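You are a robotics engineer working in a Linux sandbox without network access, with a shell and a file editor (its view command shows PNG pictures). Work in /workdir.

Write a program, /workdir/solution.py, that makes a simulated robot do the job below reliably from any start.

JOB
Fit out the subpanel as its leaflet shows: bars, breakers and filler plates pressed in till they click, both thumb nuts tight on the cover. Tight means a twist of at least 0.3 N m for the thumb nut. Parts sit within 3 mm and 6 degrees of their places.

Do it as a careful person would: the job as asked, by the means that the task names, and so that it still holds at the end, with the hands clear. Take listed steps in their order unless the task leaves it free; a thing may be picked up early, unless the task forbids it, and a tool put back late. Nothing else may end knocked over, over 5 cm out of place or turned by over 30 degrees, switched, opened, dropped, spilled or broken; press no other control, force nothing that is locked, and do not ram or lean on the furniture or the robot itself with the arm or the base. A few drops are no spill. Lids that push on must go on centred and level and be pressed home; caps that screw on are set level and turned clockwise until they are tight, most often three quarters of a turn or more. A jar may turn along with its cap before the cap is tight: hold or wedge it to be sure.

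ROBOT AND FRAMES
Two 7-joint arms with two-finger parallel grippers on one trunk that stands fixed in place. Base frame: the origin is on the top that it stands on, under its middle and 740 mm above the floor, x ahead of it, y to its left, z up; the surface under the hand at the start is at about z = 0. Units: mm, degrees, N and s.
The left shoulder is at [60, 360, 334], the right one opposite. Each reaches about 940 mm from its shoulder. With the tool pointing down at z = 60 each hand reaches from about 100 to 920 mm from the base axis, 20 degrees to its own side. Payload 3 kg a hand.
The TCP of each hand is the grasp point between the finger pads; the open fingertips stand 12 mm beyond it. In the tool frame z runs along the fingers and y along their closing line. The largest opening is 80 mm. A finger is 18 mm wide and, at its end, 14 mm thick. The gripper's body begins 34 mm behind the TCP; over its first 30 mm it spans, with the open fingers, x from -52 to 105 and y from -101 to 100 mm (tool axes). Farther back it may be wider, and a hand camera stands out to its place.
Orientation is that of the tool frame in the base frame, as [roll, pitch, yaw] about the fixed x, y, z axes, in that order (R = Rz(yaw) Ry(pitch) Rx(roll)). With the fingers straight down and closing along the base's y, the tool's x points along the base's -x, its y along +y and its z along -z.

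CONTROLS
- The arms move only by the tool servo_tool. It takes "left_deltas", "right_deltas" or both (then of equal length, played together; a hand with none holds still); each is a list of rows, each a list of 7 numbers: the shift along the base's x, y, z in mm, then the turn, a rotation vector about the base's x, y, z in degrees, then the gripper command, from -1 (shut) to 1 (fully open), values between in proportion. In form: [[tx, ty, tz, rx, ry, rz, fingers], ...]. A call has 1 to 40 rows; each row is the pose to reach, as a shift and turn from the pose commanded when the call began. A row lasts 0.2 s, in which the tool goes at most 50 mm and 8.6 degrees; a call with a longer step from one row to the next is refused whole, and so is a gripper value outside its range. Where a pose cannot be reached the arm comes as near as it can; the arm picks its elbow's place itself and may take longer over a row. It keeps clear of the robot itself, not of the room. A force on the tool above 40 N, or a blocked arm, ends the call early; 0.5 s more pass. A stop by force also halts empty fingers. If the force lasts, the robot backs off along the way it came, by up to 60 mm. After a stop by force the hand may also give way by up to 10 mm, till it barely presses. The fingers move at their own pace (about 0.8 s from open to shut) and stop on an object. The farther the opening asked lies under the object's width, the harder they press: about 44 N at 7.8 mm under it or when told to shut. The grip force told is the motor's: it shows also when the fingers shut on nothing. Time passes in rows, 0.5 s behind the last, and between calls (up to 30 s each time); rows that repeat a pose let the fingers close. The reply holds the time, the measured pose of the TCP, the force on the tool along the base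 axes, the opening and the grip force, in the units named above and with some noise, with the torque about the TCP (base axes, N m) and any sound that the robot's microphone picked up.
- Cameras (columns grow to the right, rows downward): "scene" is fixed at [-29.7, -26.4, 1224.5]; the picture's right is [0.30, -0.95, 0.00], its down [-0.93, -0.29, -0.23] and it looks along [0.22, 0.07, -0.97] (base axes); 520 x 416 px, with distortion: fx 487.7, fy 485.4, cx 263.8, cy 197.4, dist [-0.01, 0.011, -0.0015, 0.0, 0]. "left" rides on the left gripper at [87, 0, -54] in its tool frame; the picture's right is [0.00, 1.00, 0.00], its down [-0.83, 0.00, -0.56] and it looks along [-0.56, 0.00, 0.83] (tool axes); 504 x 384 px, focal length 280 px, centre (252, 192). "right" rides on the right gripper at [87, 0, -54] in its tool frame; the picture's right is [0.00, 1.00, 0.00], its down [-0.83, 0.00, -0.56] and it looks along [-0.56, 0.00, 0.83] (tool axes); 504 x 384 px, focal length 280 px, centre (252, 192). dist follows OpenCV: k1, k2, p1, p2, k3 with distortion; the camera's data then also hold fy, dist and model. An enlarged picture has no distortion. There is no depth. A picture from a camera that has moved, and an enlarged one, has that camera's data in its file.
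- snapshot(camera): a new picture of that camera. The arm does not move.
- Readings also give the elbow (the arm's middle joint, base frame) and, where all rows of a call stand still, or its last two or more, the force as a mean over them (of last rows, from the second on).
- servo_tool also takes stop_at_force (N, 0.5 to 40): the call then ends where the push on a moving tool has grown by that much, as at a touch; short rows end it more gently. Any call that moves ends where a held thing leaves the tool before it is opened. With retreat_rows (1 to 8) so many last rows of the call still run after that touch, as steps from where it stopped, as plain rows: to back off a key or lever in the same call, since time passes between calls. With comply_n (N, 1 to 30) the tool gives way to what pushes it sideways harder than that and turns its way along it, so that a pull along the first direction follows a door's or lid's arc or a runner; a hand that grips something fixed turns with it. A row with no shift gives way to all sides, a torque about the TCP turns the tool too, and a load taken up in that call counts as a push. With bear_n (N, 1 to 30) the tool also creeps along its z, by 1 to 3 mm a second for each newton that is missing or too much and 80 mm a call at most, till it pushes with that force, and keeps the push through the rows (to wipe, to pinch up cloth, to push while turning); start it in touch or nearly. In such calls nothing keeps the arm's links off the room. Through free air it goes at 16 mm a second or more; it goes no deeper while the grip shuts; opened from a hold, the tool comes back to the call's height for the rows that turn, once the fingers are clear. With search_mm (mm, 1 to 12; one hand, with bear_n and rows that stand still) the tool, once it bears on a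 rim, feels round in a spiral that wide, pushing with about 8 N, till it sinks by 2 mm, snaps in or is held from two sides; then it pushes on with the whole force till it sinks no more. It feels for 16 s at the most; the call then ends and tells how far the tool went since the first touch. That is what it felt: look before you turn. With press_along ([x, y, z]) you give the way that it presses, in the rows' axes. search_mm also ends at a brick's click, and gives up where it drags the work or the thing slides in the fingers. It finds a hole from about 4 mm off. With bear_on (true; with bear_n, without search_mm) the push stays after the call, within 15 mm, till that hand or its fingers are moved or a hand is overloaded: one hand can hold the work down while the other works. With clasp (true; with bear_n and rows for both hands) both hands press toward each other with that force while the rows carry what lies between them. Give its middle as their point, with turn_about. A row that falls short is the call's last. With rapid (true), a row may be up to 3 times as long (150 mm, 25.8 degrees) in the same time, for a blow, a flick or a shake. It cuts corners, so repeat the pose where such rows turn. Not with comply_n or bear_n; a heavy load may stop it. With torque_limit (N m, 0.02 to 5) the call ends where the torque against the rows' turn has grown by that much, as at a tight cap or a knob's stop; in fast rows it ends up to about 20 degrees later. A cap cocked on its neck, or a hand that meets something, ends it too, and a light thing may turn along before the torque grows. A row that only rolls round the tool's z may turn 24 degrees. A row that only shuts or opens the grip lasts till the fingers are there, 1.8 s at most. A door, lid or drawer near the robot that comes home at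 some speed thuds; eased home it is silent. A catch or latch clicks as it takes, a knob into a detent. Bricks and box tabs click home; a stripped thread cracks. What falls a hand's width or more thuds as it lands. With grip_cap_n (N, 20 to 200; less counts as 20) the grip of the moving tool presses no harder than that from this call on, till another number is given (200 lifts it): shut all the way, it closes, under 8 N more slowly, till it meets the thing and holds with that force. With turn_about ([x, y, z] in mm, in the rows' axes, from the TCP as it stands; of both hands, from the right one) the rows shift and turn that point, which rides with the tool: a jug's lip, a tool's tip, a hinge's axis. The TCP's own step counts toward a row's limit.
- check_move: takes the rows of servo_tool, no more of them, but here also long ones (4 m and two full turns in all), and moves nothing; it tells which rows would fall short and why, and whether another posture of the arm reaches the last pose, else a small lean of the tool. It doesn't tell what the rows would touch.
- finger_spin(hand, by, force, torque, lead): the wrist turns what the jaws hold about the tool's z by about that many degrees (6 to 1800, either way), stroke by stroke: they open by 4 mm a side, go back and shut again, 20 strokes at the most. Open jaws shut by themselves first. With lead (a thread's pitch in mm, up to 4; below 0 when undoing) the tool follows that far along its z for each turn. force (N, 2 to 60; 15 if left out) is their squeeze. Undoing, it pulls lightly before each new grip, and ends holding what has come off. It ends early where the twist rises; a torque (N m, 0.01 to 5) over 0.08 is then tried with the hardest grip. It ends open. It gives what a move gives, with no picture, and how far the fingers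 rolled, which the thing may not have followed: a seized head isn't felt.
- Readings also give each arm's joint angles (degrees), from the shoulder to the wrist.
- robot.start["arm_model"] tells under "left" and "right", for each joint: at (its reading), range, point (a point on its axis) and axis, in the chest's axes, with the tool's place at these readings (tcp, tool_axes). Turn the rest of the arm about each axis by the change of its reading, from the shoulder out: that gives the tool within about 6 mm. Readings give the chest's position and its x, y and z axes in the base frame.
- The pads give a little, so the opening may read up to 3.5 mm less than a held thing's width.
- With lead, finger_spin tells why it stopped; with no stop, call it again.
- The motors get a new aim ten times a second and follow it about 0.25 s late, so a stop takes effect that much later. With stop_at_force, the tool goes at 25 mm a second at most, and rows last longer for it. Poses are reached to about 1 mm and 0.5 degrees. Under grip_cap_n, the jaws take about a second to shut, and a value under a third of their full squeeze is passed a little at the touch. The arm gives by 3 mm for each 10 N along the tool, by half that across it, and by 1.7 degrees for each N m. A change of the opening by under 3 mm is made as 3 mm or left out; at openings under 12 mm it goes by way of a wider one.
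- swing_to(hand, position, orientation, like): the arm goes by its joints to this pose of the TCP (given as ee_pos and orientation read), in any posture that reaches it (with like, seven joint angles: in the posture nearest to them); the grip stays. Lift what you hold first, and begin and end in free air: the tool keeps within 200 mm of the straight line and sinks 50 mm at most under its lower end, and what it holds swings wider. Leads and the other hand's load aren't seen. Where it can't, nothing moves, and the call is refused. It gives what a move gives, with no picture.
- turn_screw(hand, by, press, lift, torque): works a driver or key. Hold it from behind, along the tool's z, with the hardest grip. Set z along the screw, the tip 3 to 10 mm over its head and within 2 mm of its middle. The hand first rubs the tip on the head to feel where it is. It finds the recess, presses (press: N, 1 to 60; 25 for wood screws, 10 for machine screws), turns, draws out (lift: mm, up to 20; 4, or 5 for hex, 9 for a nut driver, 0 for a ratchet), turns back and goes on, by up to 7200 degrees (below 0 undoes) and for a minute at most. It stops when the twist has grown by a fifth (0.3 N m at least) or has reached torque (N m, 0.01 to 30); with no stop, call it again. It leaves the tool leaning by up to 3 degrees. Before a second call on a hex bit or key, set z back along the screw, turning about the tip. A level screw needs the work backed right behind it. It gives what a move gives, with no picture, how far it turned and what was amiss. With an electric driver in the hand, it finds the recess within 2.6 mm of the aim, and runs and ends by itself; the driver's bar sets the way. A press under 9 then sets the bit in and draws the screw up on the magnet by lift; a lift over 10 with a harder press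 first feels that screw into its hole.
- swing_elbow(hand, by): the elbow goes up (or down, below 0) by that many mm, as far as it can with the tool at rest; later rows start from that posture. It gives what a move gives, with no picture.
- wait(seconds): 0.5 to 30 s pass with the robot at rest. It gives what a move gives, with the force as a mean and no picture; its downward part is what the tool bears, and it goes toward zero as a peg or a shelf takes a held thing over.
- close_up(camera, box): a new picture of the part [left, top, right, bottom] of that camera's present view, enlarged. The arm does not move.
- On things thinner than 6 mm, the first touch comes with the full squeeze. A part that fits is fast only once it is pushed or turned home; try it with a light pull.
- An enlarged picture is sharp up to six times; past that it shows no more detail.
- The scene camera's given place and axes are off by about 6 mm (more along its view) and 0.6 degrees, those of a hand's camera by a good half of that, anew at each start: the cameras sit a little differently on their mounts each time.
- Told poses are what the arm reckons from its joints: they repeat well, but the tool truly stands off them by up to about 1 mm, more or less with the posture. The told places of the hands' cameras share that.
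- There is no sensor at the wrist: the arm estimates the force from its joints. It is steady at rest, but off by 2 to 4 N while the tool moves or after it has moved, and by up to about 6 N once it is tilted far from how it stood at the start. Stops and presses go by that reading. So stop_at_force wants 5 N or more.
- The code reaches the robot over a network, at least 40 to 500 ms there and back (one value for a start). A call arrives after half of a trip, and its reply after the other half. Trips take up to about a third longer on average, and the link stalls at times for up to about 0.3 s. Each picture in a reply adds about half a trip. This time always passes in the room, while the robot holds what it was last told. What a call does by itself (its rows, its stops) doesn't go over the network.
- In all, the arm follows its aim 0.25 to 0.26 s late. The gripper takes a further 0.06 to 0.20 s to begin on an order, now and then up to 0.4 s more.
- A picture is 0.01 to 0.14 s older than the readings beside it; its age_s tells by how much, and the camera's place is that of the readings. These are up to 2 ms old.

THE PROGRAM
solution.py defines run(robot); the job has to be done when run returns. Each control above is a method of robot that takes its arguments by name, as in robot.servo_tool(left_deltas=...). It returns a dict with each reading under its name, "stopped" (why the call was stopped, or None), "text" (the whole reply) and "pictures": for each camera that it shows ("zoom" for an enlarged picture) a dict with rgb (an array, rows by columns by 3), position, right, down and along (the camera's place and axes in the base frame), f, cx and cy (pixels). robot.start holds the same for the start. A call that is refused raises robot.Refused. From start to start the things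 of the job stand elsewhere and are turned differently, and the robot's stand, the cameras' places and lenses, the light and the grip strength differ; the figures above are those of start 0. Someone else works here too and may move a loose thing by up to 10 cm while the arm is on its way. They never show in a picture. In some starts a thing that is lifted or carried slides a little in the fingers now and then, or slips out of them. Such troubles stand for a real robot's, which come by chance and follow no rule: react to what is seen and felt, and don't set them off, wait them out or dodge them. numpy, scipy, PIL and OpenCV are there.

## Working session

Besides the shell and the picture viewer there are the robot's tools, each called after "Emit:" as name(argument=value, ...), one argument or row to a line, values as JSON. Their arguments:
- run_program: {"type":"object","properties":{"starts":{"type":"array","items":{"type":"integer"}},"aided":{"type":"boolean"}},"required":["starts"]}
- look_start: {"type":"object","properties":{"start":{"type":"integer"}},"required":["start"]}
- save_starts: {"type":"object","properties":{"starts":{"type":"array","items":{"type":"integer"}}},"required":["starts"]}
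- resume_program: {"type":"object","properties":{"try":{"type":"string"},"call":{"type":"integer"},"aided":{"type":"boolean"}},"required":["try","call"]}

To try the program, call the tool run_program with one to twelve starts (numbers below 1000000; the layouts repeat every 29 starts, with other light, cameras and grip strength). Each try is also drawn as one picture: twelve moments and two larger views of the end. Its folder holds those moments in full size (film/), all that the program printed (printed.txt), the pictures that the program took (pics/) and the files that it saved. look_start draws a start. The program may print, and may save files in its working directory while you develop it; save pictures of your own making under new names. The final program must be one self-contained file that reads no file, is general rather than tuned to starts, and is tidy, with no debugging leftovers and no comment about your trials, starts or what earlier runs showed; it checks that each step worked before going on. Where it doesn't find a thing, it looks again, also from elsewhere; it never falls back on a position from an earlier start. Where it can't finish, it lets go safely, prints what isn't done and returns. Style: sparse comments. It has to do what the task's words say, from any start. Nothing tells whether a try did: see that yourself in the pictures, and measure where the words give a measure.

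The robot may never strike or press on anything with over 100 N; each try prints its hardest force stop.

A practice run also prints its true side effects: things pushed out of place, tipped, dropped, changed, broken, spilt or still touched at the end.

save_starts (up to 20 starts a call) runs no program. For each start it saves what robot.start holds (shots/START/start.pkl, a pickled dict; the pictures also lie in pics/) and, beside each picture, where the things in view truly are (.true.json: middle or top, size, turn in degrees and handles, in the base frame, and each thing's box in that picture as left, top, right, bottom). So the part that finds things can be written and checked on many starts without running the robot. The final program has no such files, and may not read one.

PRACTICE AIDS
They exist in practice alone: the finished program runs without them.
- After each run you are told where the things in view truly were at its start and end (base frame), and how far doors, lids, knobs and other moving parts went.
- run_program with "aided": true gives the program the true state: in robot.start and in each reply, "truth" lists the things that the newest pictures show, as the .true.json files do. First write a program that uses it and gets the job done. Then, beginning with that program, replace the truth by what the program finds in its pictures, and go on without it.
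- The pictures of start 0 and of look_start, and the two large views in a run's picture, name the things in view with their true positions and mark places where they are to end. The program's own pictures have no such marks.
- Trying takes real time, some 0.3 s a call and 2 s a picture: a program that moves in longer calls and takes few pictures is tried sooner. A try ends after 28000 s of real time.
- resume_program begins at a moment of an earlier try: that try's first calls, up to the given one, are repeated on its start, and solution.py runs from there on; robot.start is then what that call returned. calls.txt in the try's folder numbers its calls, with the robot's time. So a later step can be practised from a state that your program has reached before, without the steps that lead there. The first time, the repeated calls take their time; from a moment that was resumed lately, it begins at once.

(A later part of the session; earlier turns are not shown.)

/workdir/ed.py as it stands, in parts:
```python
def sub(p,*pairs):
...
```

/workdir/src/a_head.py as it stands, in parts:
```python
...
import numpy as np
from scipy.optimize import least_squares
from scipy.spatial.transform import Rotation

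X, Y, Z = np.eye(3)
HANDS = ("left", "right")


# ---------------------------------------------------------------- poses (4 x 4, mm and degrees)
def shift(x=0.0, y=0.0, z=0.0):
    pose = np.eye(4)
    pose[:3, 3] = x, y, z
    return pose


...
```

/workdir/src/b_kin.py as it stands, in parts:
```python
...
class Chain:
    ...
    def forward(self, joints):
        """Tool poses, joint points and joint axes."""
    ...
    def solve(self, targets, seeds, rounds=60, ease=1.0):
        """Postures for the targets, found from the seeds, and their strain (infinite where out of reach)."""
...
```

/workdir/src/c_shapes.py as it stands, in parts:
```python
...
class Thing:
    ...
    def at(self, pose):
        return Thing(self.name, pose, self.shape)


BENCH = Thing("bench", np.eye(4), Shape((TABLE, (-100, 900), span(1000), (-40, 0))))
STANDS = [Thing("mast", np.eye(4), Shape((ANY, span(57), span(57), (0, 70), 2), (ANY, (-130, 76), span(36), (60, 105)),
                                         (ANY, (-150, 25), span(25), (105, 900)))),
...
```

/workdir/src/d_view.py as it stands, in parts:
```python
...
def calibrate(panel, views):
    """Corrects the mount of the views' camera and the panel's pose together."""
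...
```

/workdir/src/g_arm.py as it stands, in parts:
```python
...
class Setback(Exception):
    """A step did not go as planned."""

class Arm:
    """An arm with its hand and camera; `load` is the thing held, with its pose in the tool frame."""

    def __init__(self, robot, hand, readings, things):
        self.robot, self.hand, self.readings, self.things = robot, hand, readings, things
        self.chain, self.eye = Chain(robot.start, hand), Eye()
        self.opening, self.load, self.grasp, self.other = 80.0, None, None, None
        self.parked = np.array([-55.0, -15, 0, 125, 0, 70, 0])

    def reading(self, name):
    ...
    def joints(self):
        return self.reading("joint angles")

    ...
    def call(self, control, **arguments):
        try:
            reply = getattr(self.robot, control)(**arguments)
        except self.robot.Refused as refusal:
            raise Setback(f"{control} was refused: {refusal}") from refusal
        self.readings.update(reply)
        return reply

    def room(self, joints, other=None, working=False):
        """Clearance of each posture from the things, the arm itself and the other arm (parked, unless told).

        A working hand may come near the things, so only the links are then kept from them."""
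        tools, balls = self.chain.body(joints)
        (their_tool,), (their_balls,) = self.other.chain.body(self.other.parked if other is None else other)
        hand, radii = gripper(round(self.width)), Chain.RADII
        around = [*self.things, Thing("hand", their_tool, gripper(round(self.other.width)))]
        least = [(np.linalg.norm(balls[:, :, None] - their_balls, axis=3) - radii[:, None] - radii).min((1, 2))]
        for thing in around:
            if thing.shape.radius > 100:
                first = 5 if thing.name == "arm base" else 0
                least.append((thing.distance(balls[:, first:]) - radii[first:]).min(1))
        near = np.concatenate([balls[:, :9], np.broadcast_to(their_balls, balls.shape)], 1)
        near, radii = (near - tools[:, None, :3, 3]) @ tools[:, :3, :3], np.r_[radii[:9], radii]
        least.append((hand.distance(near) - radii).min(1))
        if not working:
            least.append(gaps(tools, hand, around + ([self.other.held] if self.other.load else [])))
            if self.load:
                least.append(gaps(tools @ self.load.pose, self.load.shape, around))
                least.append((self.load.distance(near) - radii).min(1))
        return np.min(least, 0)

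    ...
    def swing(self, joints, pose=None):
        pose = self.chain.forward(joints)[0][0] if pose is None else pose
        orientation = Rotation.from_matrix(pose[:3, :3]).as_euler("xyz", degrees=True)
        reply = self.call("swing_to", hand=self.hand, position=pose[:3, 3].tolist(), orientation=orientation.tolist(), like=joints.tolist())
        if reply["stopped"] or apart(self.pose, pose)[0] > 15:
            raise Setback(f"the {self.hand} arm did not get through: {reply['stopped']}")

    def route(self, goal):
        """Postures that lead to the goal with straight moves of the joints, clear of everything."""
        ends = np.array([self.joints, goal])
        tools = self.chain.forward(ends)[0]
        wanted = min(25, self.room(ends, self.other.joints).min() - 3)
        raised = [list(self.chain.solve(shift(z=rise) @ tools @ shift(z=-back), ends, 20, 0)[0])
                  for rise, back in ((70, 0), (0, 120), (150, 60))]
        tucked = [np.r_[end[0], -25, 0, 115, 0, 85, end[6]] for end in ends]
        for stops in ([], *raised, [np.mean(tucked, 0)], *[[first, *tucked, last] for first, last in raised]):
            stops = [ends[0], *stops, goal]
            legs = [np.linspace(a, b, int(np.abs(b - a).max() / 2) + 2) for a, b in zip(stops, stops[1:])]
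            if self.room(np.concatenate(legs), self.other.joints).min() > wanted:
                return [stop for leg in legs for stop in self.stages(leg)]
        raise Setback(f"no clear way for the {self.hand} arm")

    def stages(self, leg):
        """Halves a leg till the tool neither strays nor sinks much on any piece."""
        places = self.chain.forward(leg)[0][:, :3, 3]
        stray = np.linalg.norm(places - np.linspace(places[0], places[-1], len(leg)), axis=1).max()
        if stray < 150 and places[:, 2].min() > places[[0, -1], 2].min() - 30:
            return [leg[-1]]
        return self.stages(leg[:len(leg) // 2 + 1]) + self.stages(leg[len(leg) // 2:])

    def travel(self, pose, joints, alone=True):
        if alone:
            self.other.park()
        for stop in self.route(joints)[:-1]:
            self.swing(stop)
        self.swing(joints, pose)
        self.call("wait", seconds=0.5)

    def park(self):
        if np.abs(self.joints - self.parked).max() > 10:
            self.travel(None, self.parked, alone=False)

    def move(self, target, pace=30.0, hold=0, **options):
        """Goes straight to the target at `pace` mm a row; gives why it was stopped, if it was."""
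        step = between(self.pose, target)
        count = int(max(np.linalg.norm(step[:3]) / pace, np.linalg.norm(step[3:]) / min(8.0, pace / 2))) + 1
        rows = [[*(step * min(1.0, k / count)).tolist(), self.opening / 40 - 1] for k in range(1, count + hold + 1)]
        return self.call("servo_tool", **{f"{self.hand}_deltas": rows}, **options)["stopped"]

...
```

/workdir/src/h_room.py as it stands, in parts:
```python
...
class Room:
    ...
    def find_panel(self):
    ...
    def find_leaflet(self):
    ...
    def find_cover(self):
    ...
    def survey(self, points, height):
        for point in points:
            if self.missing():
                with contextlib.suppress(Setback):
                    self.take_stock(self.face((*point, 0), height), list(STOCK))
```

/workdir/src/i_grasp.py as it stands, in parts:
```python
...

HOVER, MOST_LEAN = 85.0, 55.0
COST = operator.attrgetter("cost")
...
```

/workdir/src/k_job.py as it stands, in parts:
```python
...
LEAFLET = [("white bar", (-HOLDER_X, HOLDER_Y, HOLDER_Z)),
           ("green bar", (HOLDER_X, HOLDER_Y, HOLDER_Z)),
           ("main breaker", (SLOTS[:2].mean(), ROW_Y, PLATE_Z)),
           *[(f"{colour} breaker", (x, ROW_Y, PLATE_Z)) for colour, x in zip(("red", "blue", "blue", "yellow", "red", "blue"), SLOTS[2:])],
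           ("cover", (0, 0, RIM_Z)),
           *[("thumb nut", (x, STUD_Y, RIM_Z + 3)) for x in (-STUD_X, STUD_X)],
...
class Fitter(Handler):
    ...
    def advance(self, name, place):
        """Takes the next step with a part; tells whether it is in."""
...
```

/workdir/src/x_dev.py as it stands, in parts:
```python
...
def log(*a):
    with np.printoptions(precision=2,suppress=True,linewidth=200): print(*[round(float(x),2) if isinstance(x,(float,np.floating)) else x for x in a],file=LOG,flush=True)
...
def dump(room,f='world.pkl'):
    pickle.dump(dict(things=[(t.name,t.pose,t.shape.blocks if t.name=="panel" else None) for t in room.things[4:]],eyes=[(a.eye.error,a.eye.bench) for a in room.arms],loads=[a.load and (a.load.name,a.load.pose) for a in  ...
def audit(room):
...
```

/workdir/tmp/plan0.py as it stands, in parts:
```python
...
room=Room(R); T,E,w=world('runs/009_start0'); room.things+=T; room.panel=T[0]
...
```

```bash
cd /workdir && cat src/j_*.py src/k_*.py src/x_dev.py tmp/e4.py tmp/e5.py dev.py lg.sh build.sh ed.py
```

```text
# ---------------------------------------------------------------- handling parts

class Handler(Room):
    """Picks parts up, passes them from hand to hand, and sets them down."""

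    def hover(self, arm, tool):
        joints, cost = approaches(arm, tool[None])
        if np.isinf(cost[0]):
            raise Setback(f"the {arm.hand} arm cannot reach there")
        if max(apart(arm.pose, above(tool))) < 12:
            arm.move(above(tool), 10, hold=1)
        else:
            arm.travel(above(tool), joints[0])

    def confirm(self, arm, part):
        """Looks at a loose part again and notes its pose; forgets the part if it is gone."""
        view = arm.look(part.middle, 2 * part.shape.radius + 50)
        found = locate(view, [part.name], part.middle, self.others(part), 30, part.pose)
        if not found:
            self.things.remove(part)
            raise Setback(f"the {part.name} is not where it was")
        before, part.pose = part.pose, nearest_twin(found, part.pose)
        if max(apart(before, part.pose)) > 8:
            raise Setback(f"the {part.name} lies differently")

    def gauge(self, arm):
        """Measures how the load sits in the fingers."""
        view = arm.look(arm.held.middle, 1.6 * arm.load.shape.radius + 20)
        tool = view.fingers.pose
        trials = []
        for x, z, pitch in ((0, 0, 0), (-5, 4, 0), (5, 4, 0), (0, 8, 0), (0, 2, -12), (0, 2, 12)):
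            guess = arm.load.at(tool @ shift(x, 0, z) @ turn(Y, pitch) @ arm.load.pose)
            trials.append(fit(guess, [view], self.things, (20, 0.5, 20, 0.3, 20, 0.1), (4, 3, 2, 1.2, 0.8), tool))
            if trials[-1][1] > 0.8:
                break
        pose, share = max(trials, key=operator.itemgetter(1))
        if share > 0.4:
            arm.load.pose = inverse(tool) @ pose
            arm.grasp = Grasp(inverse(arm.load.pose), arm.grasp.width, 0, arm.grasp.seats)
        return share

    def seize(self, arm, part, grasp):
        """Shuts the jaws and makes the part the arm's load, if they are as wide as it."""
        opening = arm.opening
        arm.grip(0)
        if not grasp.width - 6 < arm.width < grasp.width + 4:
            arm.grip(opening)
            return False
        arm.load, arm.grasp = part.at(inverse(grasp.pose)), grasp
        return True

    def pick(self, hold, part):
        arm, grasp = hold.arm, hold.grasp
        self.hover(arm, hold.pose @ grasp.pose)
        arm.grip(80)
        self.confirm(arm, part)
        tool = squared(part) @ grasp.pose
        arm.grip(grasp.opening(16))
        clear = max(5, apply(part.pose, part.shape.corners)[:, 2].max() + 22 - tool[2, 3])
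        stopped = arm.move(above(tool, clear), 15) or arm.move(tool, 3, stop_at_force=10)
        taken = not stopped and self.seize(arm, part, grasp)
        if taken:
            self.things.remove(part)
        arm.move(above(tool), 12, hold=1)
        if not taken:
            raise Setback(f"the {part.name} was missed")
        self.gauge(arm)

    def release(self, arm, spare=14):
        part, arm.load = arm.held, None
        arm.grip(arm.width + spare)
        return part

    def free_spots(self):
        """Places on the bench in front of both arms, those with the most room round them first."""
        grid = np.array(list(itertools.product(range(240, 601, 20), range(-380, 401, 20), [12.0])))
        room = np.min([thing.distance(grid) for thing in self.others(BENCH)], 0)
        merit = np.minimum(room, 110) - np.linalg.norm(grid[:, :2] - (420, -120), axis=1) / 12
        found = []
        for spot in grid[np.argsort(-merit)][:300]:
            if all(np.linalg.norm(spot - other) > 90 for other in found):
                found.append(spot)
        return found[:4]

    def hand_over(self, giver, grasp):
        taker = giver.other
        for offer, wait in itertools.islice(meetings(giver, grasp, (380, self.panel.middle[1] - 300)), 4):
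            with contextlib.suppress(Setback):
                giver.travel(*offer)
                taker.travel(*wait, alone=False)
                break
        else:
            raise Setback("the hands cannot meet")
        self.gauge(giver)
        taker.grip(80)
        part = giver.held
        view = taker.look(part.middle, 2 * part.shape.radius + 20)
        around = [Thing("hand", giver.pose, gripper(round(giver.width))), *self.things]
        pose, share = fit(part, [view], around, (3, 3, 0.1, 0.05, 0.05, 0.3), (5, 4, 2.5, 1.5, 1), part.pose @ grasp.pose)
        tool = (pose if share > 0.4 else part.pose) @ grasp.pose
        taker.grip(grasp.opening(20))
        stopped = taker.move(tool @ shift(z=-30), 10) or taker.move(tool, 3, stop_at_force=10)
        if stopped or not self.seize(taker, part, grasp):
            taker.move(tool @ shift(z=-70), 10)
            raise Setback(f"the {part.name} was not passed over")
        self.release(giver)
        giver.move(giver.pose @ shift(z=-70), 12)
        self.gauge(taker)

    def set_down(self, arm, pose):
        self.hover(arm, pose @ inverse(arm.load.pose))
        self.gauge(arm)
        tool = pose @ inverse(arm.load.pose)
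        arm.move(above(tool, 12), 15) or arm.move(above(tool, -1.5), 1.5, stop_at_force=7)
        self.things.append(self.release(arm).at(pose))
        arm.move(above(tool), 15)


# ---------------------------------------------------------------- the job

LEAFLET = [("white bar", (-HOLDER_X, HOLDER_Y, HOLDER_Z)),
           ("green bar", (HOLDER_X, HOLDER_Y, HOLDER_Z)),
           ("main breaker", (SLOTS[:2].mean(), ROW_Y, PLATE_Z)),
           *[(f"{colour} breaker", (x, ROW_Y, PLATE_Z)) for colour, x in zip(("red", "blue", "blue", "yellow", "red", "blue"), SLOTS[2:])],
           ("cover", (0, 0, RIM_Z)),
           *[("thumb nut", (x, STUD_Y, RIM_Z + 3)) for x in (-STUD_X, STUD_X)],
           *[("filler plate", (x, ROW_Y, RIM_Z - 4.5)) for x in SLOTS[8:]]]


class Fitter(Handler):
    def puts(self, arms, part, place, choices):
        seats = twins(part.at(self.panel.pose @ shift(*place)))
        return holds(arms, list(itertools.product(seats, choices)), self.others(part), 6, 0.2)

    def sight_panel(self, arm, place):
        views = [arm.look(apply(self.panel.pose, place), 200)]
        pose, share = fit(self.panel, views, self.others(self.panel) + [arm.held], (3, 3, 0.3, 0.02, 0.02, 0.3), (4, 3, 2, 1.2, 0.8), self.panel.pose @ shift(*place))
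        return pose, share

    def seat(self, put, place):
        arm, kind = put.arm, put.arm.load.kind
        goal = inverse(self.panel.pose) @ put.pose
        self.hover(arm, put.pose @ inverse(arm.load.pose))
        self.gauge(arm)
        panel, share = self.sight_panel(arm, place)
        if share < 0.6:
            panel = self.panel.pose
        aside = 3 * (kind == "breaker")
        high = {'cover': 26, 'nut': 21}.get(kind, 15)
        arm.move(panel @ shift(aside, 0, 65) @ goal @ inverse(arm.load.pose), 10)
        arm.move(panel @ shift(aside, 0, high + 3) @ goal @ inverse(arm.load.pose), 4, stop_at_force=10, hold=2)
        self.gauge(arm)
        self.sight_panel(arm, place)
        tool = panel @ goal @ inverse(arm.load.pose)
        arm.move(above(tool, high), 2, hold=2)
        log('   off', between(above(tool, high), arm.pose))
        arm.move(above(tool, -3), 1, stop_at_force=7)
        log('   touch', between(tool, arm.pose))
        arm.move(arm.pose, hold=12, bear_n={'cover': 12, 'nut': 8}.get(kind, 30), press_along=[0, 0, -1])
        log('   press', between(tool, arm.pose))
        self.gauge(arm)
        if kind == 'nut':
            for k in range(5):
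                r = arm.call('finger_spin', hand=arm.hand, by=1800, force=20, torque=0.45, lead=1.0)
                log('   spun', between(tool, arm.pose), arm.joints, arm.reading('wrist_torque'))
                arm.look(apply(panel, place), 80)
                log([t for t in TRUTH['last'] if 'nut' in t['name']])
                if 'tight' in r['text'] or 'twist' in r['text']: break
        arm.ease()
        log('   eased', between(tool, arm.pose))
        part = self.release(arm, 8)
        arm.move(above(arm.pose), 12, hold=2)
        view = arm.look(part.middle, 150)
        pose, share = fit(part.at(panel @ goal), [view], self.things, FREE)
        log('   seated', between(panel @ goal, pose), share, [t for t in TRUTH['last'] if np.linalg.norm(t['centre'] - part.middle) < 24], apply(panel @ goal, part.shape.middle))
        self.panel.shape = self.panel.shape.joined(part.shape, place)
        dump(self, f'world{NCALL[0]}.pkl')

    def next_moves(self, name, arm, grasp, puts):
        """How many more grasps the part needs before it goes in, and the one that puts it in, if that is the next."""
        for put in puts:
            if put.arm is arm and put.grasp is grasp:
                return 0, put
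        if stands_it_up(name, grasp):
            return 1, None
        for put in puts:
            if put.arm is not arm and not name.endswith("breaker") and elbow_room(grasp, put.grasp) > 8:
                return 1, put
        return 2, None

    def best_pick(self, part, puts):
        picks = holds(self.arms, [(squared(part), grasp) for grasp in grasps(part.name)], self.others(part), 16, 2.5)
        for pick in picks:
            moves, put = self.next_moves(part.name, pick.arm, pick.grasp, puts)
            pick.cost += 5 * moves + (put or puts[0]).cost
        return min(picks, key=COST, default=None)

    def restage(self, arm, puts):
        """Sets the load down so that the next grasp is as good as can be."""
        part, upright = arm.load, stands_it_up(arm.load.name, arm.grasp)
        rests = [twins(part.at(rest))[:2] for rest in RESTS.get(part.kind, [np.eye(4)])[:1 if upright else None]]
        rests = [squared(part.at(settled(part.shape, rest @ shift(*-part.shape.middle)))) for rest in itertools.chain(*rests)]
        choices = [(shift(*spot[:2]) @ turn(Z, yaw) @ rest, arm.grasp)
                   for spot in self.free_spots() for yaw in range(0, 360, 30) for rest in rests]
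        found = []
        for drop in holds([arm], choices, self.things, 14, -1)[:12]:
            pick = self.best_pick(part.at(drop.pose), puts)
            if pick and gaps(drop.pose[None], part.shape, self.others(BENCH))[0] > 10:
                found.append(Hold(drop.cost + pick.cost + apart(arm.held.pose, drop.pose)[1] / 200, arm, arm.grasp, drop.pose))
        if not found:
            raise Setback(f"no place to set the {part.name} down")
        self.set_down(arm, min(found, key=COST).pose)

    def advance(self, name, place):
        """Takes the next step with a part; tells whether it is in."""
        sample = Thing(name, np.eye(4))
        arm = next((arm for arm in self.arms if arm.load), None)
        choices = [grasp for grasp in grasps(name) + ([arm.grasp] if arm else []) if grasp.seats]
        puts = self.puts(self.arms, sample, place, choices)
        if not arm:
            picks = [(pick, part) for part in self.named(name) if (pick := self.best_pick(part, puts))]
            if not picks:
                raise Setback('no pick')
            self.pick(*min(picks, key=lambda choice: choice[0].cost))
            return False
        moves, put = self.next_moves(name, arm, arm.grasp, puts)
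        if not put:
            self.restage(arm, puts)
        elif moves:
            self.hand_over(arm, put.grasp)
        else:
            self.seat(put, place)
        return not moves


import time, pickle, traceback, sys
LOG=open('log.txt','w')
def log(*a):
    with np.printoptions(precision=2,suppress=True,linewidth=200): print(*[round(float(x),2) if isinstance(x,(float,np.floating)) else x for x in a],file=LOG,flush=True)
def v6(T): return between(np.eye(4),T)
TRUTH={}; NCALL=[0]
NAMES={'white neutral bar':'white bar','green ground bar':'green bar','white main breaker':'main breaker','subpanel cover':'cover','cover rest':'rest','subpanel leaflet':'leaflet'}
_call=Arm.call
def _logged(s,control,**a):
    NCALL[0]+=1
    who='<'.join(f.name for f in traceback.extract_stack()[-2:-5:-1])
    try: r=_call(s,control,**a)
    except Setback as e:
        log('#',NCALL[0],s.hand[0],who,'REFUSED',e,s.joints.tolist(),np.round(a.get('like',0),1).tolist(),s.other.joints.tolist()); raise
    if control in('snapshot','close_up'):
        TRUTH['last']=r.get('truth',[])
        for t in r.get('truth',[]): TRUTH[(NAMES.get(t['name'],t['name']),tuple(t['centre']))]=t
        log('#',NCALL[0],s.hand[0],who,control)
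    else:
        ex=[l for l in r['text'].split('\n') if l and not l.startswith(('t:','left_','right_','chest','left joints','right joints'))]
        log('#',NCALL[0],s.hand[0],who,r.get('t'),s.reading('ee_pos'),'F',s.reading('wrist_force'),'w',s.width,{k:v for k,v in a.items() if not k.endswith('deltas') and k not in('hand','position','orientation','like')} or '',*ex)
    return r
Arm.call=_logged
def spy(owner,name,show):
    f=getattr(owner,name) if owner else globals()[name]
    def g(*a,**k):
        t=time.process_time(); r=f(*a,**k); log('  ',name,f'{time.process_time()-t:.1f}s',*show(r,*a)); return r
    if owner: setattr(owner,name,g)
    else: globals()[name]=g
def th(t): return (t.name,t.middle,'z',t.pose[:3,2],'x',t.pose[:3,0],t.trust) if t else (None,)
spy(None,'locate',lambda r,v,n,s,*a:(n,np.array(s),'->',*th(r)))
spy(Room,'find_large',lambda r,*a:(*th(r[0]),r[1]))
spy(Room,'calibrate',lambda r,s,arm:(v6(arm.eye.error),v6(s.panel.pose)))
def dump(room,f='world.pkl'):
    pickle.dump(dict(things=[(t.name,t.pose,t.shape.blocks if t.name=="panel" else None) for t in room.things[4:]],eyes=[(a.eye.error,a.eye.bench) for a in room.arms],loads=[a.load and (a.load.name,a.load.pose) for a in room.arms],truth=TRUTH),open(f,'wb'))
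def audit(room):
    seen=set()
    for t in room.things[5:]:
        c=[(np.linalg.norm((t.middle-k[1])[:2]),k) for k in TRUTH if k!='last' and k[0]==t.name]
        d,k=min(c) if c else (999,None)
        tilt=np.degrees(np.arccos(np.clip(t.pose[2,2],-1,1)))
        if d<15: seen.add(k)
        if t.name!='leaflet': log('AUDIT','ok' if d<2.5 and abs(tilt-TRUTH[k]['tilt'])<3 else 'BAD',t.name,t.middle,d,tilt,k and TRUTH[k]['tilt'],t.trust)
    for k in TRUTH:
        if k!='last' and k[0] in STOCK and k not in seen: log('AUDIT MISSED',k)
spy(Handler,'gauge',lambda r,s,arm:(r,*(gr(arm.grasp)[1:] if arm.load else ())))
spy(Fitter,'sight_panel',lambda r,s,arm,*a:(r[1],between(s.panel.pose,r[0])))
_route=Arm.route
def route(s,goal):
    try: return _route(s,goal)
    except Setback: log('NOROUTE',s.hand,s.joints.tolist(),goal.round(1).tolist(),s.other.joints.tolist()); raise
Arm.route=route
def restore(room,w):
    room.things+=[Thing(n,p,f and Shape(*f) or None) for n,p,f in w['things']]; room.panel=room.named('panel')[0]
    for a,(e,b),l in zip(room.arms,w['eyes'],w['loads']): a.eye.error=e; a.eye.bench=b; a.load=l and Thing(*l); a.opening=0 if l else a.width
def pre(owner,name,show):
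    f=getattr(owner,name)
    def g(*a,**k):
        log('>>',name,*show(*a)); return f(*a,**k)
    setattr(owner,name,g)
def gr(g): return (g.width,g.pose[:3,3],g.pose[:3,2])
pre(Handler,'pick',lambda s,h,p:(p.name,p.middle,h.arm.hand,h.cost,*gr(h.grasp)))
pre(Handler,'hand_over',lambda s,a,g:gr(g))
pre(Handler,'set_down',lambda s,a,p:(p[:3,3],p[:3,2]))
pre(Fitter,'seat',lambda s,p,pl:(p.arm.load.name,p.arm.hand,p.cost,(p.pose@p.grasp.pose)[:3,0]))
def run(robot):
    room=Fitter(robot)
    try:
        restore(room,pickle.load(open('/workdir/runs/012_start0/world.pkl','rb')))
        for k in (2,3,4,9,10,12,13,0,1):
            while not room.advance(*LEAFLET[k]): pass
    except Exception: log(traceback.format_exc())
    log('cpu',time.process_time())
def run(robot):
    room=Fitter(robot)
    restore(room,pickle.load(open('/workdir/runs/012_start0/world.pkl','rb')))
    for k in (4,2):
      try:
        room.advance(*LEAFLET[k]); a=room.right
        for i in range(2): a.call('wait',seconds=8); room.gauge(a)
        T=a.pose
        for ang in (30,60,90,45,0):
            a.move(T@turn(Y,-ang),16); room.gauge(a)
        for ang in (90,0,90,0):
            P=T@turn(Y,-ang); j,c=a.postures([P]); a.travel(P,j[0]); room.gauge(a)
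        a.move(above(T,-80),5,stop_at_force=8); room.things.append(room.release(a)); a.move(T)
      except Exception as e: log('EXC',e); a.load=None
    log('cpu',time.process_time())
import glob,json,sys,time,pickle
for _f in sorted(glob.glob('/workdir/src/[a-w]_*.py')): exec(compile(open(_f).read(),_f,'exec'))
from cam import load
from mont import mont
np.set_printoptions(precision=2,suppress=True,linewidth=200)
def pics(run): return sorted(glob.glob(run+'/pics/*.png'),key=lambda f:int(f.split('/')[-1].split('_')[0]))
def overlay(view,thing,others=(BENCH,),reach=1.5,scale=1,im=None):
    e=find_edges(view,thing,others,reach)
    if im is None: im=cv2.resize(view.rgb[:,:,::-1],None,fx=scale,fy=scale,interpolation=cv2.INTER_CUBIC)
    m=e.misses(thing.pose)
    for p,r,w in zip(view.project(apply(thing.pose,e.points)),m,e.weight):
        cv2.circle(im,tuple(np.round(((p+.5)*scale-.5)*16).astype(int).tolist()),14,(0,255,0) if abs(r)<.5 and w>.1 else (0,0,255),-1,cv2.LINE_AA,4)
    return im
def v6(T): return between(np.eye(4),T)
NAMES={'white neutral bar':'white bar','green ground bar':'green bar','white main breaker':'main breaker','subpanel cover':'cover'}
def truth_poses(t):
    """candidate poses of a truth entry"""
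    n=NAMES.get(t['name'],t['name'])
    if n not in SHAPES: return n,[]
    sh=SHAPES[n]; c=np.array(t['centre'],float)
    if 'breaker' in n and t['tilt']>45: Rs=[turn(Z,t['yaw']+k)@turn(Y,-90) for k in range(0,360,10)]; c[2]=sh.halves[0][0]
    elif 'bar' in n and t['tilt']>45: Rs=[turn(Z,t['yaw'])@turn(X,s*t['tilt']) for s in (1,-1)]; c[2]=7.4
    else: Rs=[turn(Z,t['yaw'])]
    return n,[shift(*c)@R@shift(*-sh.middle) for R in Rs]
import re,os
def calls(run,pat):
    """(number, hand) of picture calls whose log line matches"""
    return [(int(l.split()[1]),l.split()[2]) for l in open(run+'/log.txt') if l.startswith('#') and re.search(pat,l) and ('close_up' in l or 'snapshot' in l)]
def picfile(run,n):
    ns=[c[0] for c in calls(run,'')]; return pics(run)[3:][ns.index(n)]
def world(run):
    w=pickle.load(open(run+'/world.pkl','rb')); E={}
    for h,(err,b) in zip('lr',w['eyes']): E[h]=Eye(); E[h].error=err; E[h].bench=b
    return [Thing(n,p,f and Shape(*f) or None) for n,p,f in w['things']],E,w
#!/bin/bash
# lg.sh RUNGLOB [extra exclude regex]
cat /workdir/runs/$1/log.txt | grep -vE "^#.* (swing<[a-z_<]* [0-9]|look<|travel<)${2:+|$2}" | sed -E 's/  */ /g; s/\[ /[/g' | cut -c1-${W:-260}
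#!/bin/bash
# build.sh            -> final solution.py ; build.sh dev [exp.py] -> with logging (+ experiment's run())
cd /workdir
if [ "$1" = dev ]; then cat src/[a-w]_*.py src/x_dev.py $2 > solution.py; else cat src/[a-w]_*.py > solution.py; fi
python3 -m py_compile solution.py && wc -l solution.py
def sub(p,*pairs):
    import glob
    p=glob.glob('/workdir/src/'+p+'_*.py')[0] if len(p)==1 else p
    s=open(p).read()
    for a,b in zip(pairs[::2],pairs[1::2]):
        if isinstance(a,tuple):
            assert s.count(a[0])==1,(p,a,s.count(a[0])); i=s.index(a[0]); j=s.index(a[1],i+1) if a[1] else len(s); s=s[:i]+b+s[j:]
        else:
            assert s.count(a)==1,(p,a,s.count(a)); s=s.replace(a,b)
    open(p,'w').write(s)
```

```bash
cd /workdir && mkdir -p bak && cp -r src bak/ctx3start && cat runs/015_start0/log.txt | sed -E 's/  */ /g; s/\[ /[/g' | cut -c1-300 | tail -70; ls runs/015_start0 runs/015_start0/film; cat runs/015_start0/calls.txt | tail -30
```

```text
>> pick blue breaker [145.55 168.47 34.5 ] right 1.54 46 [0. 0. 57.] [-0. -0. -1.]
# 1 l swing<travel<park 4.0 [333.2 748.3 399. ] F [-0.5 0.1 -1. ] w 80.2 
# 2 l travel<park<travel 5.1 [333.2 748.4 399.2] F [-0.5 0.2 -1.1] w 80.2 {'seconds': 0.5}
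# 3 r swing<travel<hover 8.4 [145.1 168.8 141.5] F [1.1 -0.7 -0.5] w 80.2 
# 4 r travel<hover<pick 9.6 [145.3 168.9 141.8] F [1.2 -1. -0.5] w 80.2 {'seconds': 0.5}
# 5 r move<grip<pick 10.6 [145.3 168.9 141.7] F [1.1 -0.7 -0.4] w 80.2 
# 6 r look<confirm<pick close_up
 locate 0.7s ['blue breaker'] [145.55 168.47 34.5 ] -> blue breaker [144.74 169.45 34.5 ] z [0. -0. 1.] x [-0.92 0.39 0. ] 0.47
# 7 r move<grip<pick 12.6 [145.3 168.9 141.6] F [0.7 -0.7 -0.2] w 61.9 
# 8 r move<pick<g 14.1 [145.1 168.8 91.4] F [-0.9 0.3 -0.8] w 61.9 
# 9 r move<pick<g 17.1 [144.2 169.8 56.9] F [-1.1 0.1 0.2] w 61.9 {'stop_at_force': 10}
# 10 r move<grip<seize 18.8 [144.4 169.7 57. ] F [-1. 0.1 0.1] w 45.6 
# 11 r move<pick<g 21.2 [144.7 168.9 142.2] F [-0.8 -0.3 -2.9] w 45.6 
# 12 r look<gauge<g close_up
 gauge 0.1s 0.93 [0.49 -0.12 58.25] [-0. 0. -1.]
# 13 r run<<module><_run_code 30.2 [144.7 168.9 142.1] F [-0.8 -0.4 -2.7] w 45.6 {'seconds': 8}
# 14 r look<gauge<g close_up
 gauge 0.1s 0.94 [0.48 -0.17 58.28] [-0. 0. -1.]
# 15 r run<<module><_run_code 39.1 [144.7 168.9 142. ] F [-0.8 -0.3 -2.8] w 45.6 {'seconds': 8}
# 16 r look<gauge<g close_up
 gauge 0.1s 0.92 [0.45 -0.2 58.3 ] [-0. 0. -1.]
# 17 r move<run<<module> 40.7 [145. 169.4 142.1] F [-0.2 -0.7 -2.4] w 45.6 
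# 18 r look<gauge<g close_up
 gauge 0.1s 0.9 [-0.02 -0.14 58.73] [0. 0. -1.]
# 19 r move<run<<module> 42.4 [144.3 168.4 141.9] F [0.3 -0.2 -1.9] w 45.6 
# 20 r look<gauge<g close_up
 gauge 0.1s 0.88 [0.34 -0.24 58.39] [0. 0. -1.]
# 21 r move<run<<module> 43.8 [145.2 169.2 142.3] F [0.6 -0.8 -0.2] w 45.6 stops so far: 1, the hardest at 60 N stopped in row 3 (right hand): the force on the tool passed its limit at 60 N (the readings are from after the stop); the commanded pose is now the measured one
# 22 r look<gauge<g close_up
 gauge 0.1s 0.9 [0.32 -0.21 58.38] [-0. 0. -1.]
# 23 r move<run<<module> 45.5 [144.9 168.6 141.9] F [0.7 -0.2 -0.5] w 45.6 stops so far: 1, the hardest at 60 N
# 24 r look<gauge<g close_up
 gauge 0.1s 0.92 [-0.23 -0.14 58.87] [0.01 0. -1. ]
# 25 r move<run<<module> 47.5 [144.9 169.8 142.6] F [-0.7 -0.9 -2.1] w 45.6 stops so far: 1, the hardest at 60 N
# 26 r look<gauge<g close_up
 gauge 0.1s 0.92 [0.41 -0.19 58.31] [-0. 0. -1.]
# 27 r swing<travel<run REFUSED swing_to was refused: it found no way there; nothing moved [61.8, 16.0, 18.7, 129.9, -9.1, 35.5, -69.6] [59.9, 7.8, 21.1, 128.4, -4.3, 44.6, -73.0] [-53.2, -15.0, -1.6, 125.0, -0.2, 70.0, 0.2]
EXC swing_to was refused: it found no way there; nothing moved
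>> pick main breaker [452.69 -307.71 25.25] right 7.07 46 [0. 0. 59.85] [-0.71 -0. -0.71]
# 28 r swing<travel<hover 50.5 [314.9 74.2 119.7] F [-0.8 -0.2 -0.1] w 45.6 stops so far: 2, the hardest at 186 N stopped (right hand): the force on the tool passed its limit at 186 N (the readings are from after the stop); the commanded pose is now the measured one
EXC the right arm did not get through: stopped (right hand): the force on the tool passed its limit at 186 N (the readings are from after the stop); the commanded pose is now the measured one
cpu 3.63
runs/015_start0:
calls.txt
film
film.png
log.txt
pics
printed.txt
solution.py

runs/015_start0/film:
00_0s.png
01_5s.png
02_5s.png
03_11s.png
04_17s.png
05_17s.png
06_30s.png
07_30s.png
08_39s.png
09_45s.png
10_45s.png
11_51s.png
1 4.0 s swing_to
2 5.1 s wait
3 8.4 s swing_to
4 9.6 s wait
5 10.6 s servo_tool
6 10.7 s close_up
7 12.6 s servo_tool
8 14.1 s servo_tool
9 17.1 s servo_tool
10 18.8 s servo_tool
11 21.2 s servo_tool
12 21.3 s close_up
13 30.2 s wait
14 30.4 s close_up
15 39.1 s wait
16 39.2 s close_up
17 40.7 s servo_tool
18 40.8 s close_up
19 42.4 s servo_tool
20 42.5 s close_up
21 43.8 s servo_tool
22 44.0 s close_up
23 45.5 s servo_tool
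24 45.6 s close_up
25 47.5 s servo_tool
26 47.6 s close_up
27 50.5 s swing_to
```

View /workdir/runs/015_start0/film.png

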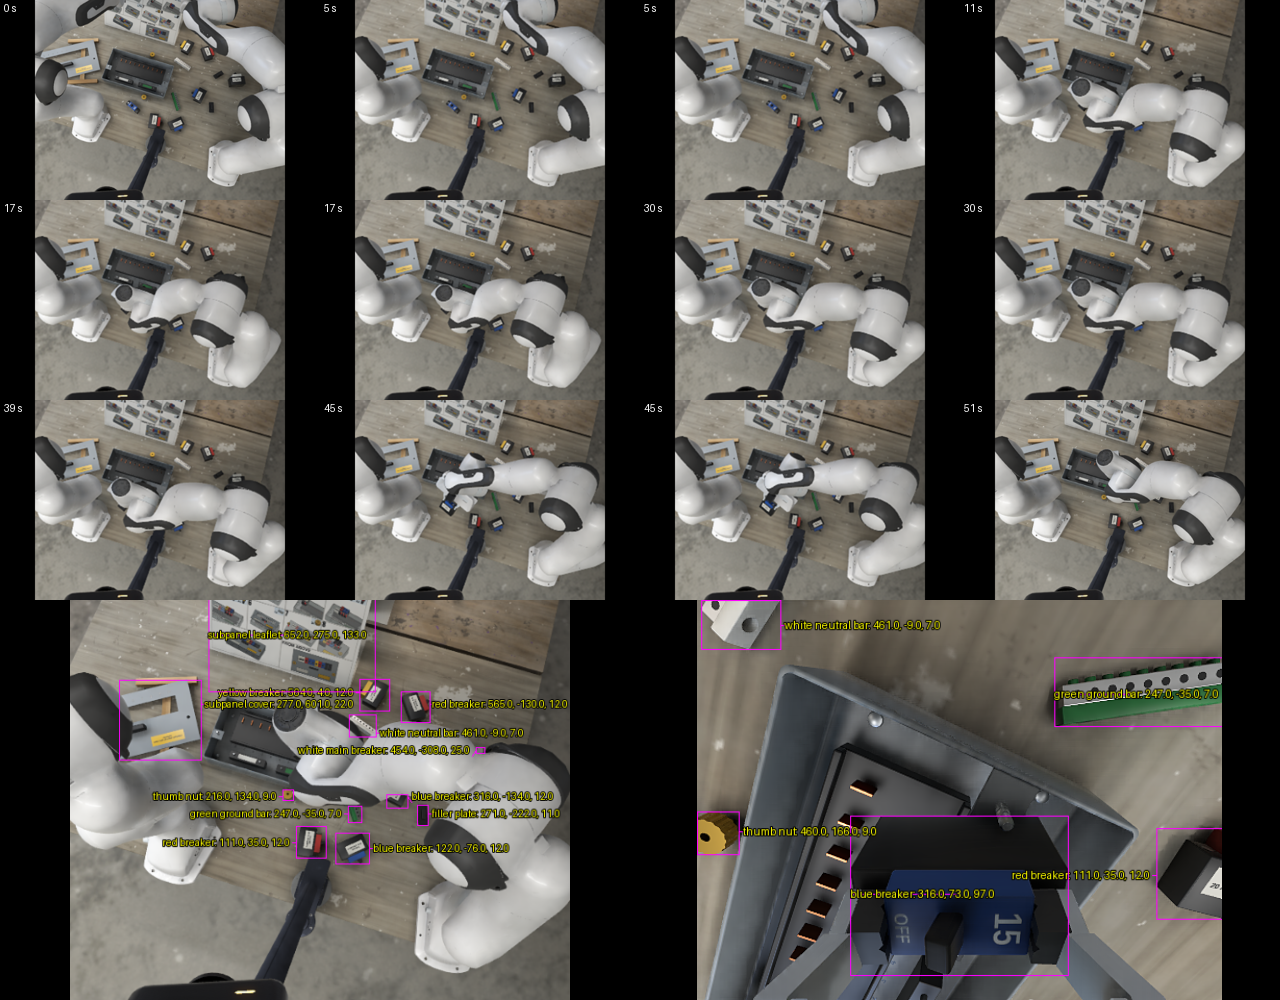

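```bash
cd /workdir
export OMP_NUM_THREADS=1; python3 - <<'E'
from ed import sub
sub('a',"from scipy.optimize import least_squares\n","from scipy.sparse.csgraph import dijkstra\n")
sub('c','STANDS = [','CLUTTER = BENCH.at(shift(z=65))\nSTANDS = [')
sub('i',"HOVER, MOST_LEAN = 85.0, 55.0","HOVER, MOST_LEAN = 100.0, 55.0")
sub('g','''class Arm:
''','''class Refusal(Setback):
    """The robot declined a call."""


class Arm:
''',
'raise Setback(f"{control} was refused','raise Refusal(f"{control} was refused',
'''        if not working:
''','''        if not working:
            around.append(CLUTTER)
''',
('    def route(self, goal):','    def stages'),'''    def route(self, goal):
        """Postures that lead to the goal with straight moves of the joints, clear of everything."""
        ends = np.array([self.joints, goal])
        tools = self.chain.forward(ends)[0]
        wanted = np.minimum(25, self.room(ends, self.other.joints) - 3)

        def leg(a, b):
            return np.linspace(a, b, int(np.abs(b - a).max() / 1.5) + 2)

        def clear(joints):
            grown = wanted + np.maximum(0, np.abs(joints[:, None] - ends).max(2) - 10) / 2
            return self.room(joints, self.other.joints) > np.minimum(25, grown.min(1))

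        if clear(leg(*ends)).all():
            return self.stages(leg(*ends))
        raised = [self.chain.solve(shift(z=rise) @ tools @ shift(z=-back), ends, 20, 0)[0] for rise, back in ((70, 0), (0, 120), (150, 60))]
        tucked = np.array([[end[0], -25, 0, 115, 0, 85, end[6]] for end in ends])
        stops = np.concatenate([*raised, tucked, [pair.mean(0) for pair in (*raised, tucked)]])
        stops = np.concatenate([stops, *[stops + CHANCE.normal(0, spread, stops.shape) for spread in (8, 15, 25, 40)]])
        stops = np.clip(stops, self.chain.low + 5, self.chain.high - 5)
        stops = np.concatenate([ends, stops[clear(stops)]])
        costs, sound = np.abs(stops[:, None] - stops).max(2) + 30, set()
        for _ in range(250):
            onward, way = dijkstra(costs, indices=1, return_predecessors=True)[1], [0]
            while onward[way[-1]] >= 0:
                way.append(onward[way[-1]])
            if way == [0]:
                break
            for a, b in zip(way, way[1:]):
                if (a, b) not in sound and not clear(leg(stops[a], stops[b])).all():
                    costs[a, b] = costs[b, a] = np.inf
                    break
                sound.add((a, b))
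            else:
                return [stop for a, b in zip(way, way[1:]) for stop in self.stages(leg(stops[a], stops[b]))]
        raise Setback(f"no clear way for the {self.hand} arm")

''',
('        for stop in self.route(joints)[:-1]:','    def park'),'''        for _ in range(5):
            stops = self.route(joints)
            try:
                while stops:
                    self.swing(stops[0], None if stops[1:] else pose)
                    stops.pop(0)
                self.call("wait", seconds=0.5)
                return
            except Refusal:
                way = stops[0] - self.joints
                self.move(self.chain.forward(self.joints + way * min(1, 15 / np.abs(way).max()))[0][0], 15)
        raise Setback(f"the {self.hand} arm found no way")

''')
sub('a','HANDS = ("left", "right")\n','HANDS = ("left", "right")\nCHANCE = np.random.default_rng(0)\n')
E
grep -h NOROUTE runs/*/log.txt; cat tmp/plan0.py
```

```text
import sys; sys.path.insert(0,'.')
from dev import *
class R: start=pickle.load(open('shots/0/start.pkl','rb'))
room=Room(R); T,E,w=world('runs/009_start0'); room.things+=T; room.panel=T[0]
for p in T[2:]:
    if p.name=='rest': continue
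    t=time.time(); G=grasps(p.name); H=holds(room.arms,[(squared(p),g) for g in G],room.others(p),16,2.5)
    print(p.name,p.middle,len(G),sum(g.seats for g in G),len(H),f'{time.time()-t:.1f}s',[(h.arm.hand[0],round(h.cost,1),h.grasp.width,h.grasp.pose[:3,3].round().tolist()) for h in H[:1]+[h for h in H if h.grasp.seats][:2]])
G=grasps('white bar')
for a in G:
    if a.width==24 and a.pose[0,3]>30 and a.pose[1,2]<-.6 and a.pose[0,2]<=0:
        print(a.pose[:3,3],a.pose[:3,2],a.pose[:3,0],[(int(b.pose[0,3]),int(b.pose[0,0]),round(elbow_room(a,b))) for b in G if b.seats and b.pose[2,2]<-.99 and b.pose[0,3]<=0])
```

```bash
cd /workdir && cat tmp/e1.py; cat > tmp/e6.py <<'E'
def run(robot):
    room=Fitter(robot)
    try:
        room.find_panel(); room.find_leaflet(); room.calibrate(room.right); room.calibrate(room.left); room.find_cover()
        room.survey([(470,300),(200,200),(520,0),(200,-60),(520,-330),(240,-420)],450)
        audit(room); dump(room)
        for k in range(14):
            for n in range(8):
                try:
                    if room.advance(*LEAFLET[k]): break
                except Setback as e:
                    log('SETBACK',e)
                    for a in room.arms:
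                        if a.load and a.width<5: log('LOST'); a.load=None
            if any(a.load for a in room.arms): break
    except Exception: log(traceback.format_exc())
    log('cpu',time.process_time())
E
./build.sh dev tmp/e6.py
```

```text
def run(robot):
    room=Room(robot)
    try:
        room.find_panel()
        room.calibrate(room.right); room.calibrate(room.left)
        room.find_cover()
        room.survey([(470,300),(200,200),(470,0),(200,-60),(500,-330),(240,-420)],450)
    except Exception: log(traceback.format_exc())
    audit(room); dump(room); log('cpu',time.process_time())
1476 solution.py
```

Emit:
run_program(
  starts=[0,1,4],
  aided=true,
)

```text
start 0: the program ran to its end; ended at 1132 s after 665 calls; force stops 17, the hardest at 60 N; side effects: none; picture: runs/016_start0/film.png
truly, at the start (base frame, mm): subpanel cover middle [277.0, 601.0, 22.0], turned -58.0 degrees; white neutral bar middle [461.0, -9.0, 7.0], turned 71.0 degrees; green ground bar middle [247.0, -35.0, 7.0], turned 33.0 degrees; white main breaker middle [454.0, -308.0, 25.0], turned 40.0 degrees; red breaker middle [111.0, 35.0, 12.0], turned -62.0 degrees; blue breaker middle [145.0, 169.0, 35.0], turned 157.0 degrees; blue breaker middle [316.0, -134.0, 12.0], turned 99.0 degrees; yellow breaker middle [564.0, 4.0, 12.0], turned 96.0 degrees; red breaker middle [565.0, -130.0, 12.0], turned -36.0 degrees; blue breaker middle [122.0, -76.0, 12.0], turned -119.0 degrees; filler plate middle [458.0, -213.0, 11.0], turned 49.0 degrees; filler plate middle [271.0, -222.0, 11.0], turned -73.0 degrees; thumb nut middle [216.0, 134.0, 9.0], turned -91.0 degrees; thumb nut middle [460.0, 166.0, 9.0], turned 9.0 degrees; subpanel leaflet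 middle [652.0, 275.0, 133.0], turned -91.0 degrees; cover rest middle [310.0, 521.0, 9.0], turned -70.0 degrees
truly, at the end (base frame, mm): subpanel cover middle [277.0, 601.0, 22.0], turned -58.0 degrees; white neutral bar middle [272.0, 258.0, 51.0], turned 90.0 degrees; green ground bar middle [273.0, 134.0, 42.0], turned -90.0 degrees; white main breaker middle [353.0, 302.0, 51.0], turned -90.0 degrees; red breaker middle [176.0, 56.0, 12.0], turned -60.0 degrees; blue breaker middle [353.0, 238.0, 51.0], turned -90.0 degrees; blue breaker middle [412.0, -147.0, 35.0], turned -26.0 degrees; yellow breaker middle [398.0, -77.0, 12.0], turned 15.0 degrees; red breaker middle [452.0, -80.0, 35.0], turned -7.0 degrees; blue breaker middle [437.0, 161.0, 42.0], turned 5.0 degrees; filler plate middle [458.0, -213.0, 11.0], turned 49.0 degrees; filler plate middle [271.0, -222.0, 11.0], turned -73.0 degrees; thumb nut middle [551.0, -74.0, 9.0], turned 140.0 degrees; thumb nut middle [467.0, 194.0, 11.0], turned 20.0 degrees

start 1: the program ran to its end; ended at 1309 s after 764 calls; force stops 6, the hardest at 44 N; side effects: none; picture: runs/016_start1/film.png
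truly, at the start (base frame, mm): subpanel cover middle [304.0, 595.0, 24.0], turned 59.0 degrees; white neutral bar middle [528.0, 253.0, 7.0], turned -84.0 degrees; green ground bar middle [447.0, 96.0, 12.0], turned -94.0 degrees; white main breaker middle [171.0, 88.0, 25.0], turned 139.0 degrees; red breaker middle [537.0, 22.0, 12.0], turned 54.0 degrees; blue breaker middle [236.0, -222.0, 12.0], turned -112.0 degrees; blue breaker middle [493.0, -225.0, 12.0], turned 176.0 degrees; red breaker middle [612.0, -107.0, 12.0], turned -33.0 degrees; blue breaker middle [283.0, -331.0, 12.0], turned -99.0 degrees; filler plate middle [431.0, -52.0, 11.0], turned 62.0 degrees; filler plate middle [142.0, -37.0, 11.0], turned -152.0 degrees; thumb nut middle [474.0, 328.0, 9.0], turned -140.0 degrees; thumb nut middle [453.0, 267.0, 9.0], turned 137.0 degrees; cover rest middle [308.0, 513.0, 9.0], turned -100.0 degrees; subpanel leaflet middle [670.0, 220.0, 133.0], turned -90.0 degrees
truly, at the end (base frame, mm): subpanel cover middle [304.0, 595.0, 24.0], turned 59.0 degrees; white neutral bar middle [528.0, 253.0, 7.0], turned -84.0 degrees; green ground bar middle [447.0, 96.0, 12.0], turned -94.0 degrees; white main breaker middle [353.0, 302.0, 51.0], turned -90.0 degrees; red breaker middle [541.0, -239.0, 35.0], turned -90.0 degrees; blue breaker middle [502.0, -180.0, 60.0], turned 1.0 degrees; yellow breaker middle [353.0, 187.0, 51.0], turned -90.0 degrees; blue breaker middle [283.0, -331.0, 12.0], turned -99.0 degrees; filler plate middle [350.0, 111.0, 33.0], turned 89.0 degrees; filler plate middle [350.0, 86.0, 34.0], turned -91.0 degrees; thumb nut middle [474.0, 328.0, 9.0], turned -140.0 degrees; thumb nut middle [291.0, 333.0, 13.0], turned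 49.0 degrees; subpanel leaflet middle [694.0, 229.0, 133.0], turned -86.0 degrees; cover rest middle [308.0, 513.0, 9.0], turned -100.0 degrees

start 4: the program ran to its end; ended at 1140 s after 531 calls; force stops 3, the hardest at 47 N; side effects: none; picture: runs/016_start4/film.png
truly, at the start (base frame, mm): subpanel cover middle [416.0, 434.0, 27.0], turned 168.0 degrees; white neutral bar middle [518.0, 28.0, 12.0], turned -82.0 degrees; green ground bar middle [450.0, -84.0, 12.0], turned -100.0 degrees; white main breaker middle [291.0, -327.0, 25.0], turned -42.0 degrees; red breaker middle [129.0, -96.0, 12.0], turned 129.0 degrees; blue breaker middle [652.0, -248.0, 12.0], turned 42.0 degrees; blue breaker middle [540.0, -208.0, 12.0], turned -44.0 degrees; yellow breaker middle [466.0, -374.0, 12.0], turned 40.0 degrees; red breaker middle [447.0, -181.0, 12.0], turned 112.0 degrees; blue breaker middle [271.0, -532.0, 12.0], turned -172.0 degrees; filler plate middle [367.0, -228.0, 11.0], turned 14.0 degrees; filler plate middle [83.0, -189.0, 11.0], turned -6.0 degrees; thumb nut middle [442.0, 56.0, 9.0], turned -144.0 degrees; thumb nut middle [451.0, 190.0, 9.0], turned 29.0 degrees; subpanel leaflet middle [664.0, 40.0, 133.0], turned -90.0 degrees; cover rest middle [387.0, 345.0, 9.0], turned -106.0 degrees
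truly, at the end (base frame, mm): subpanel cover middle [416.0, 434.0, 27.0], turned 168.0 degrees; white neutral bar middle [518.0, 28.0, 12.0], turned -82.0 degrees; green ground bar middle [450.0, -84.0, 12.0], turned -100.0 degrees; white main breaker middle [276.0, -333.0, 25.0], turned -30.0 degrees; red breaker middle [271.0, -397.0, 35.0], turned -66.0 degrees; blue breaker middle [330.0, -363.0, 32.0], turned 35.0 degrees; blue breaker middle [519.0, -210.0, 12.0], turned -107.0 degrees; yellow breaker middle [472.0, -379.0, 12.0], turned 65.0 degrees; red breaker middle [441.0, -274.0, 12.0], turned 93.0 degrees; blue breaker middle [483.0, -241.0, 60.0], turned -63.0 degrees; filler plate middle [419.0, -281.0, 36.0], turned 60.0 degrees; filler plate middle [350.0, -89.0, 33.0], turned 90.0 degrees; thumb nut middle [239.0, -280.0, 9.0], turned -165.0 degrees; thumb nut middle [261.0, 135.0, 13.0], turned -7.0 degrees; subpanel leaflet middle [664.0, 40.0, 133.0], turned -90.0 degrees
```

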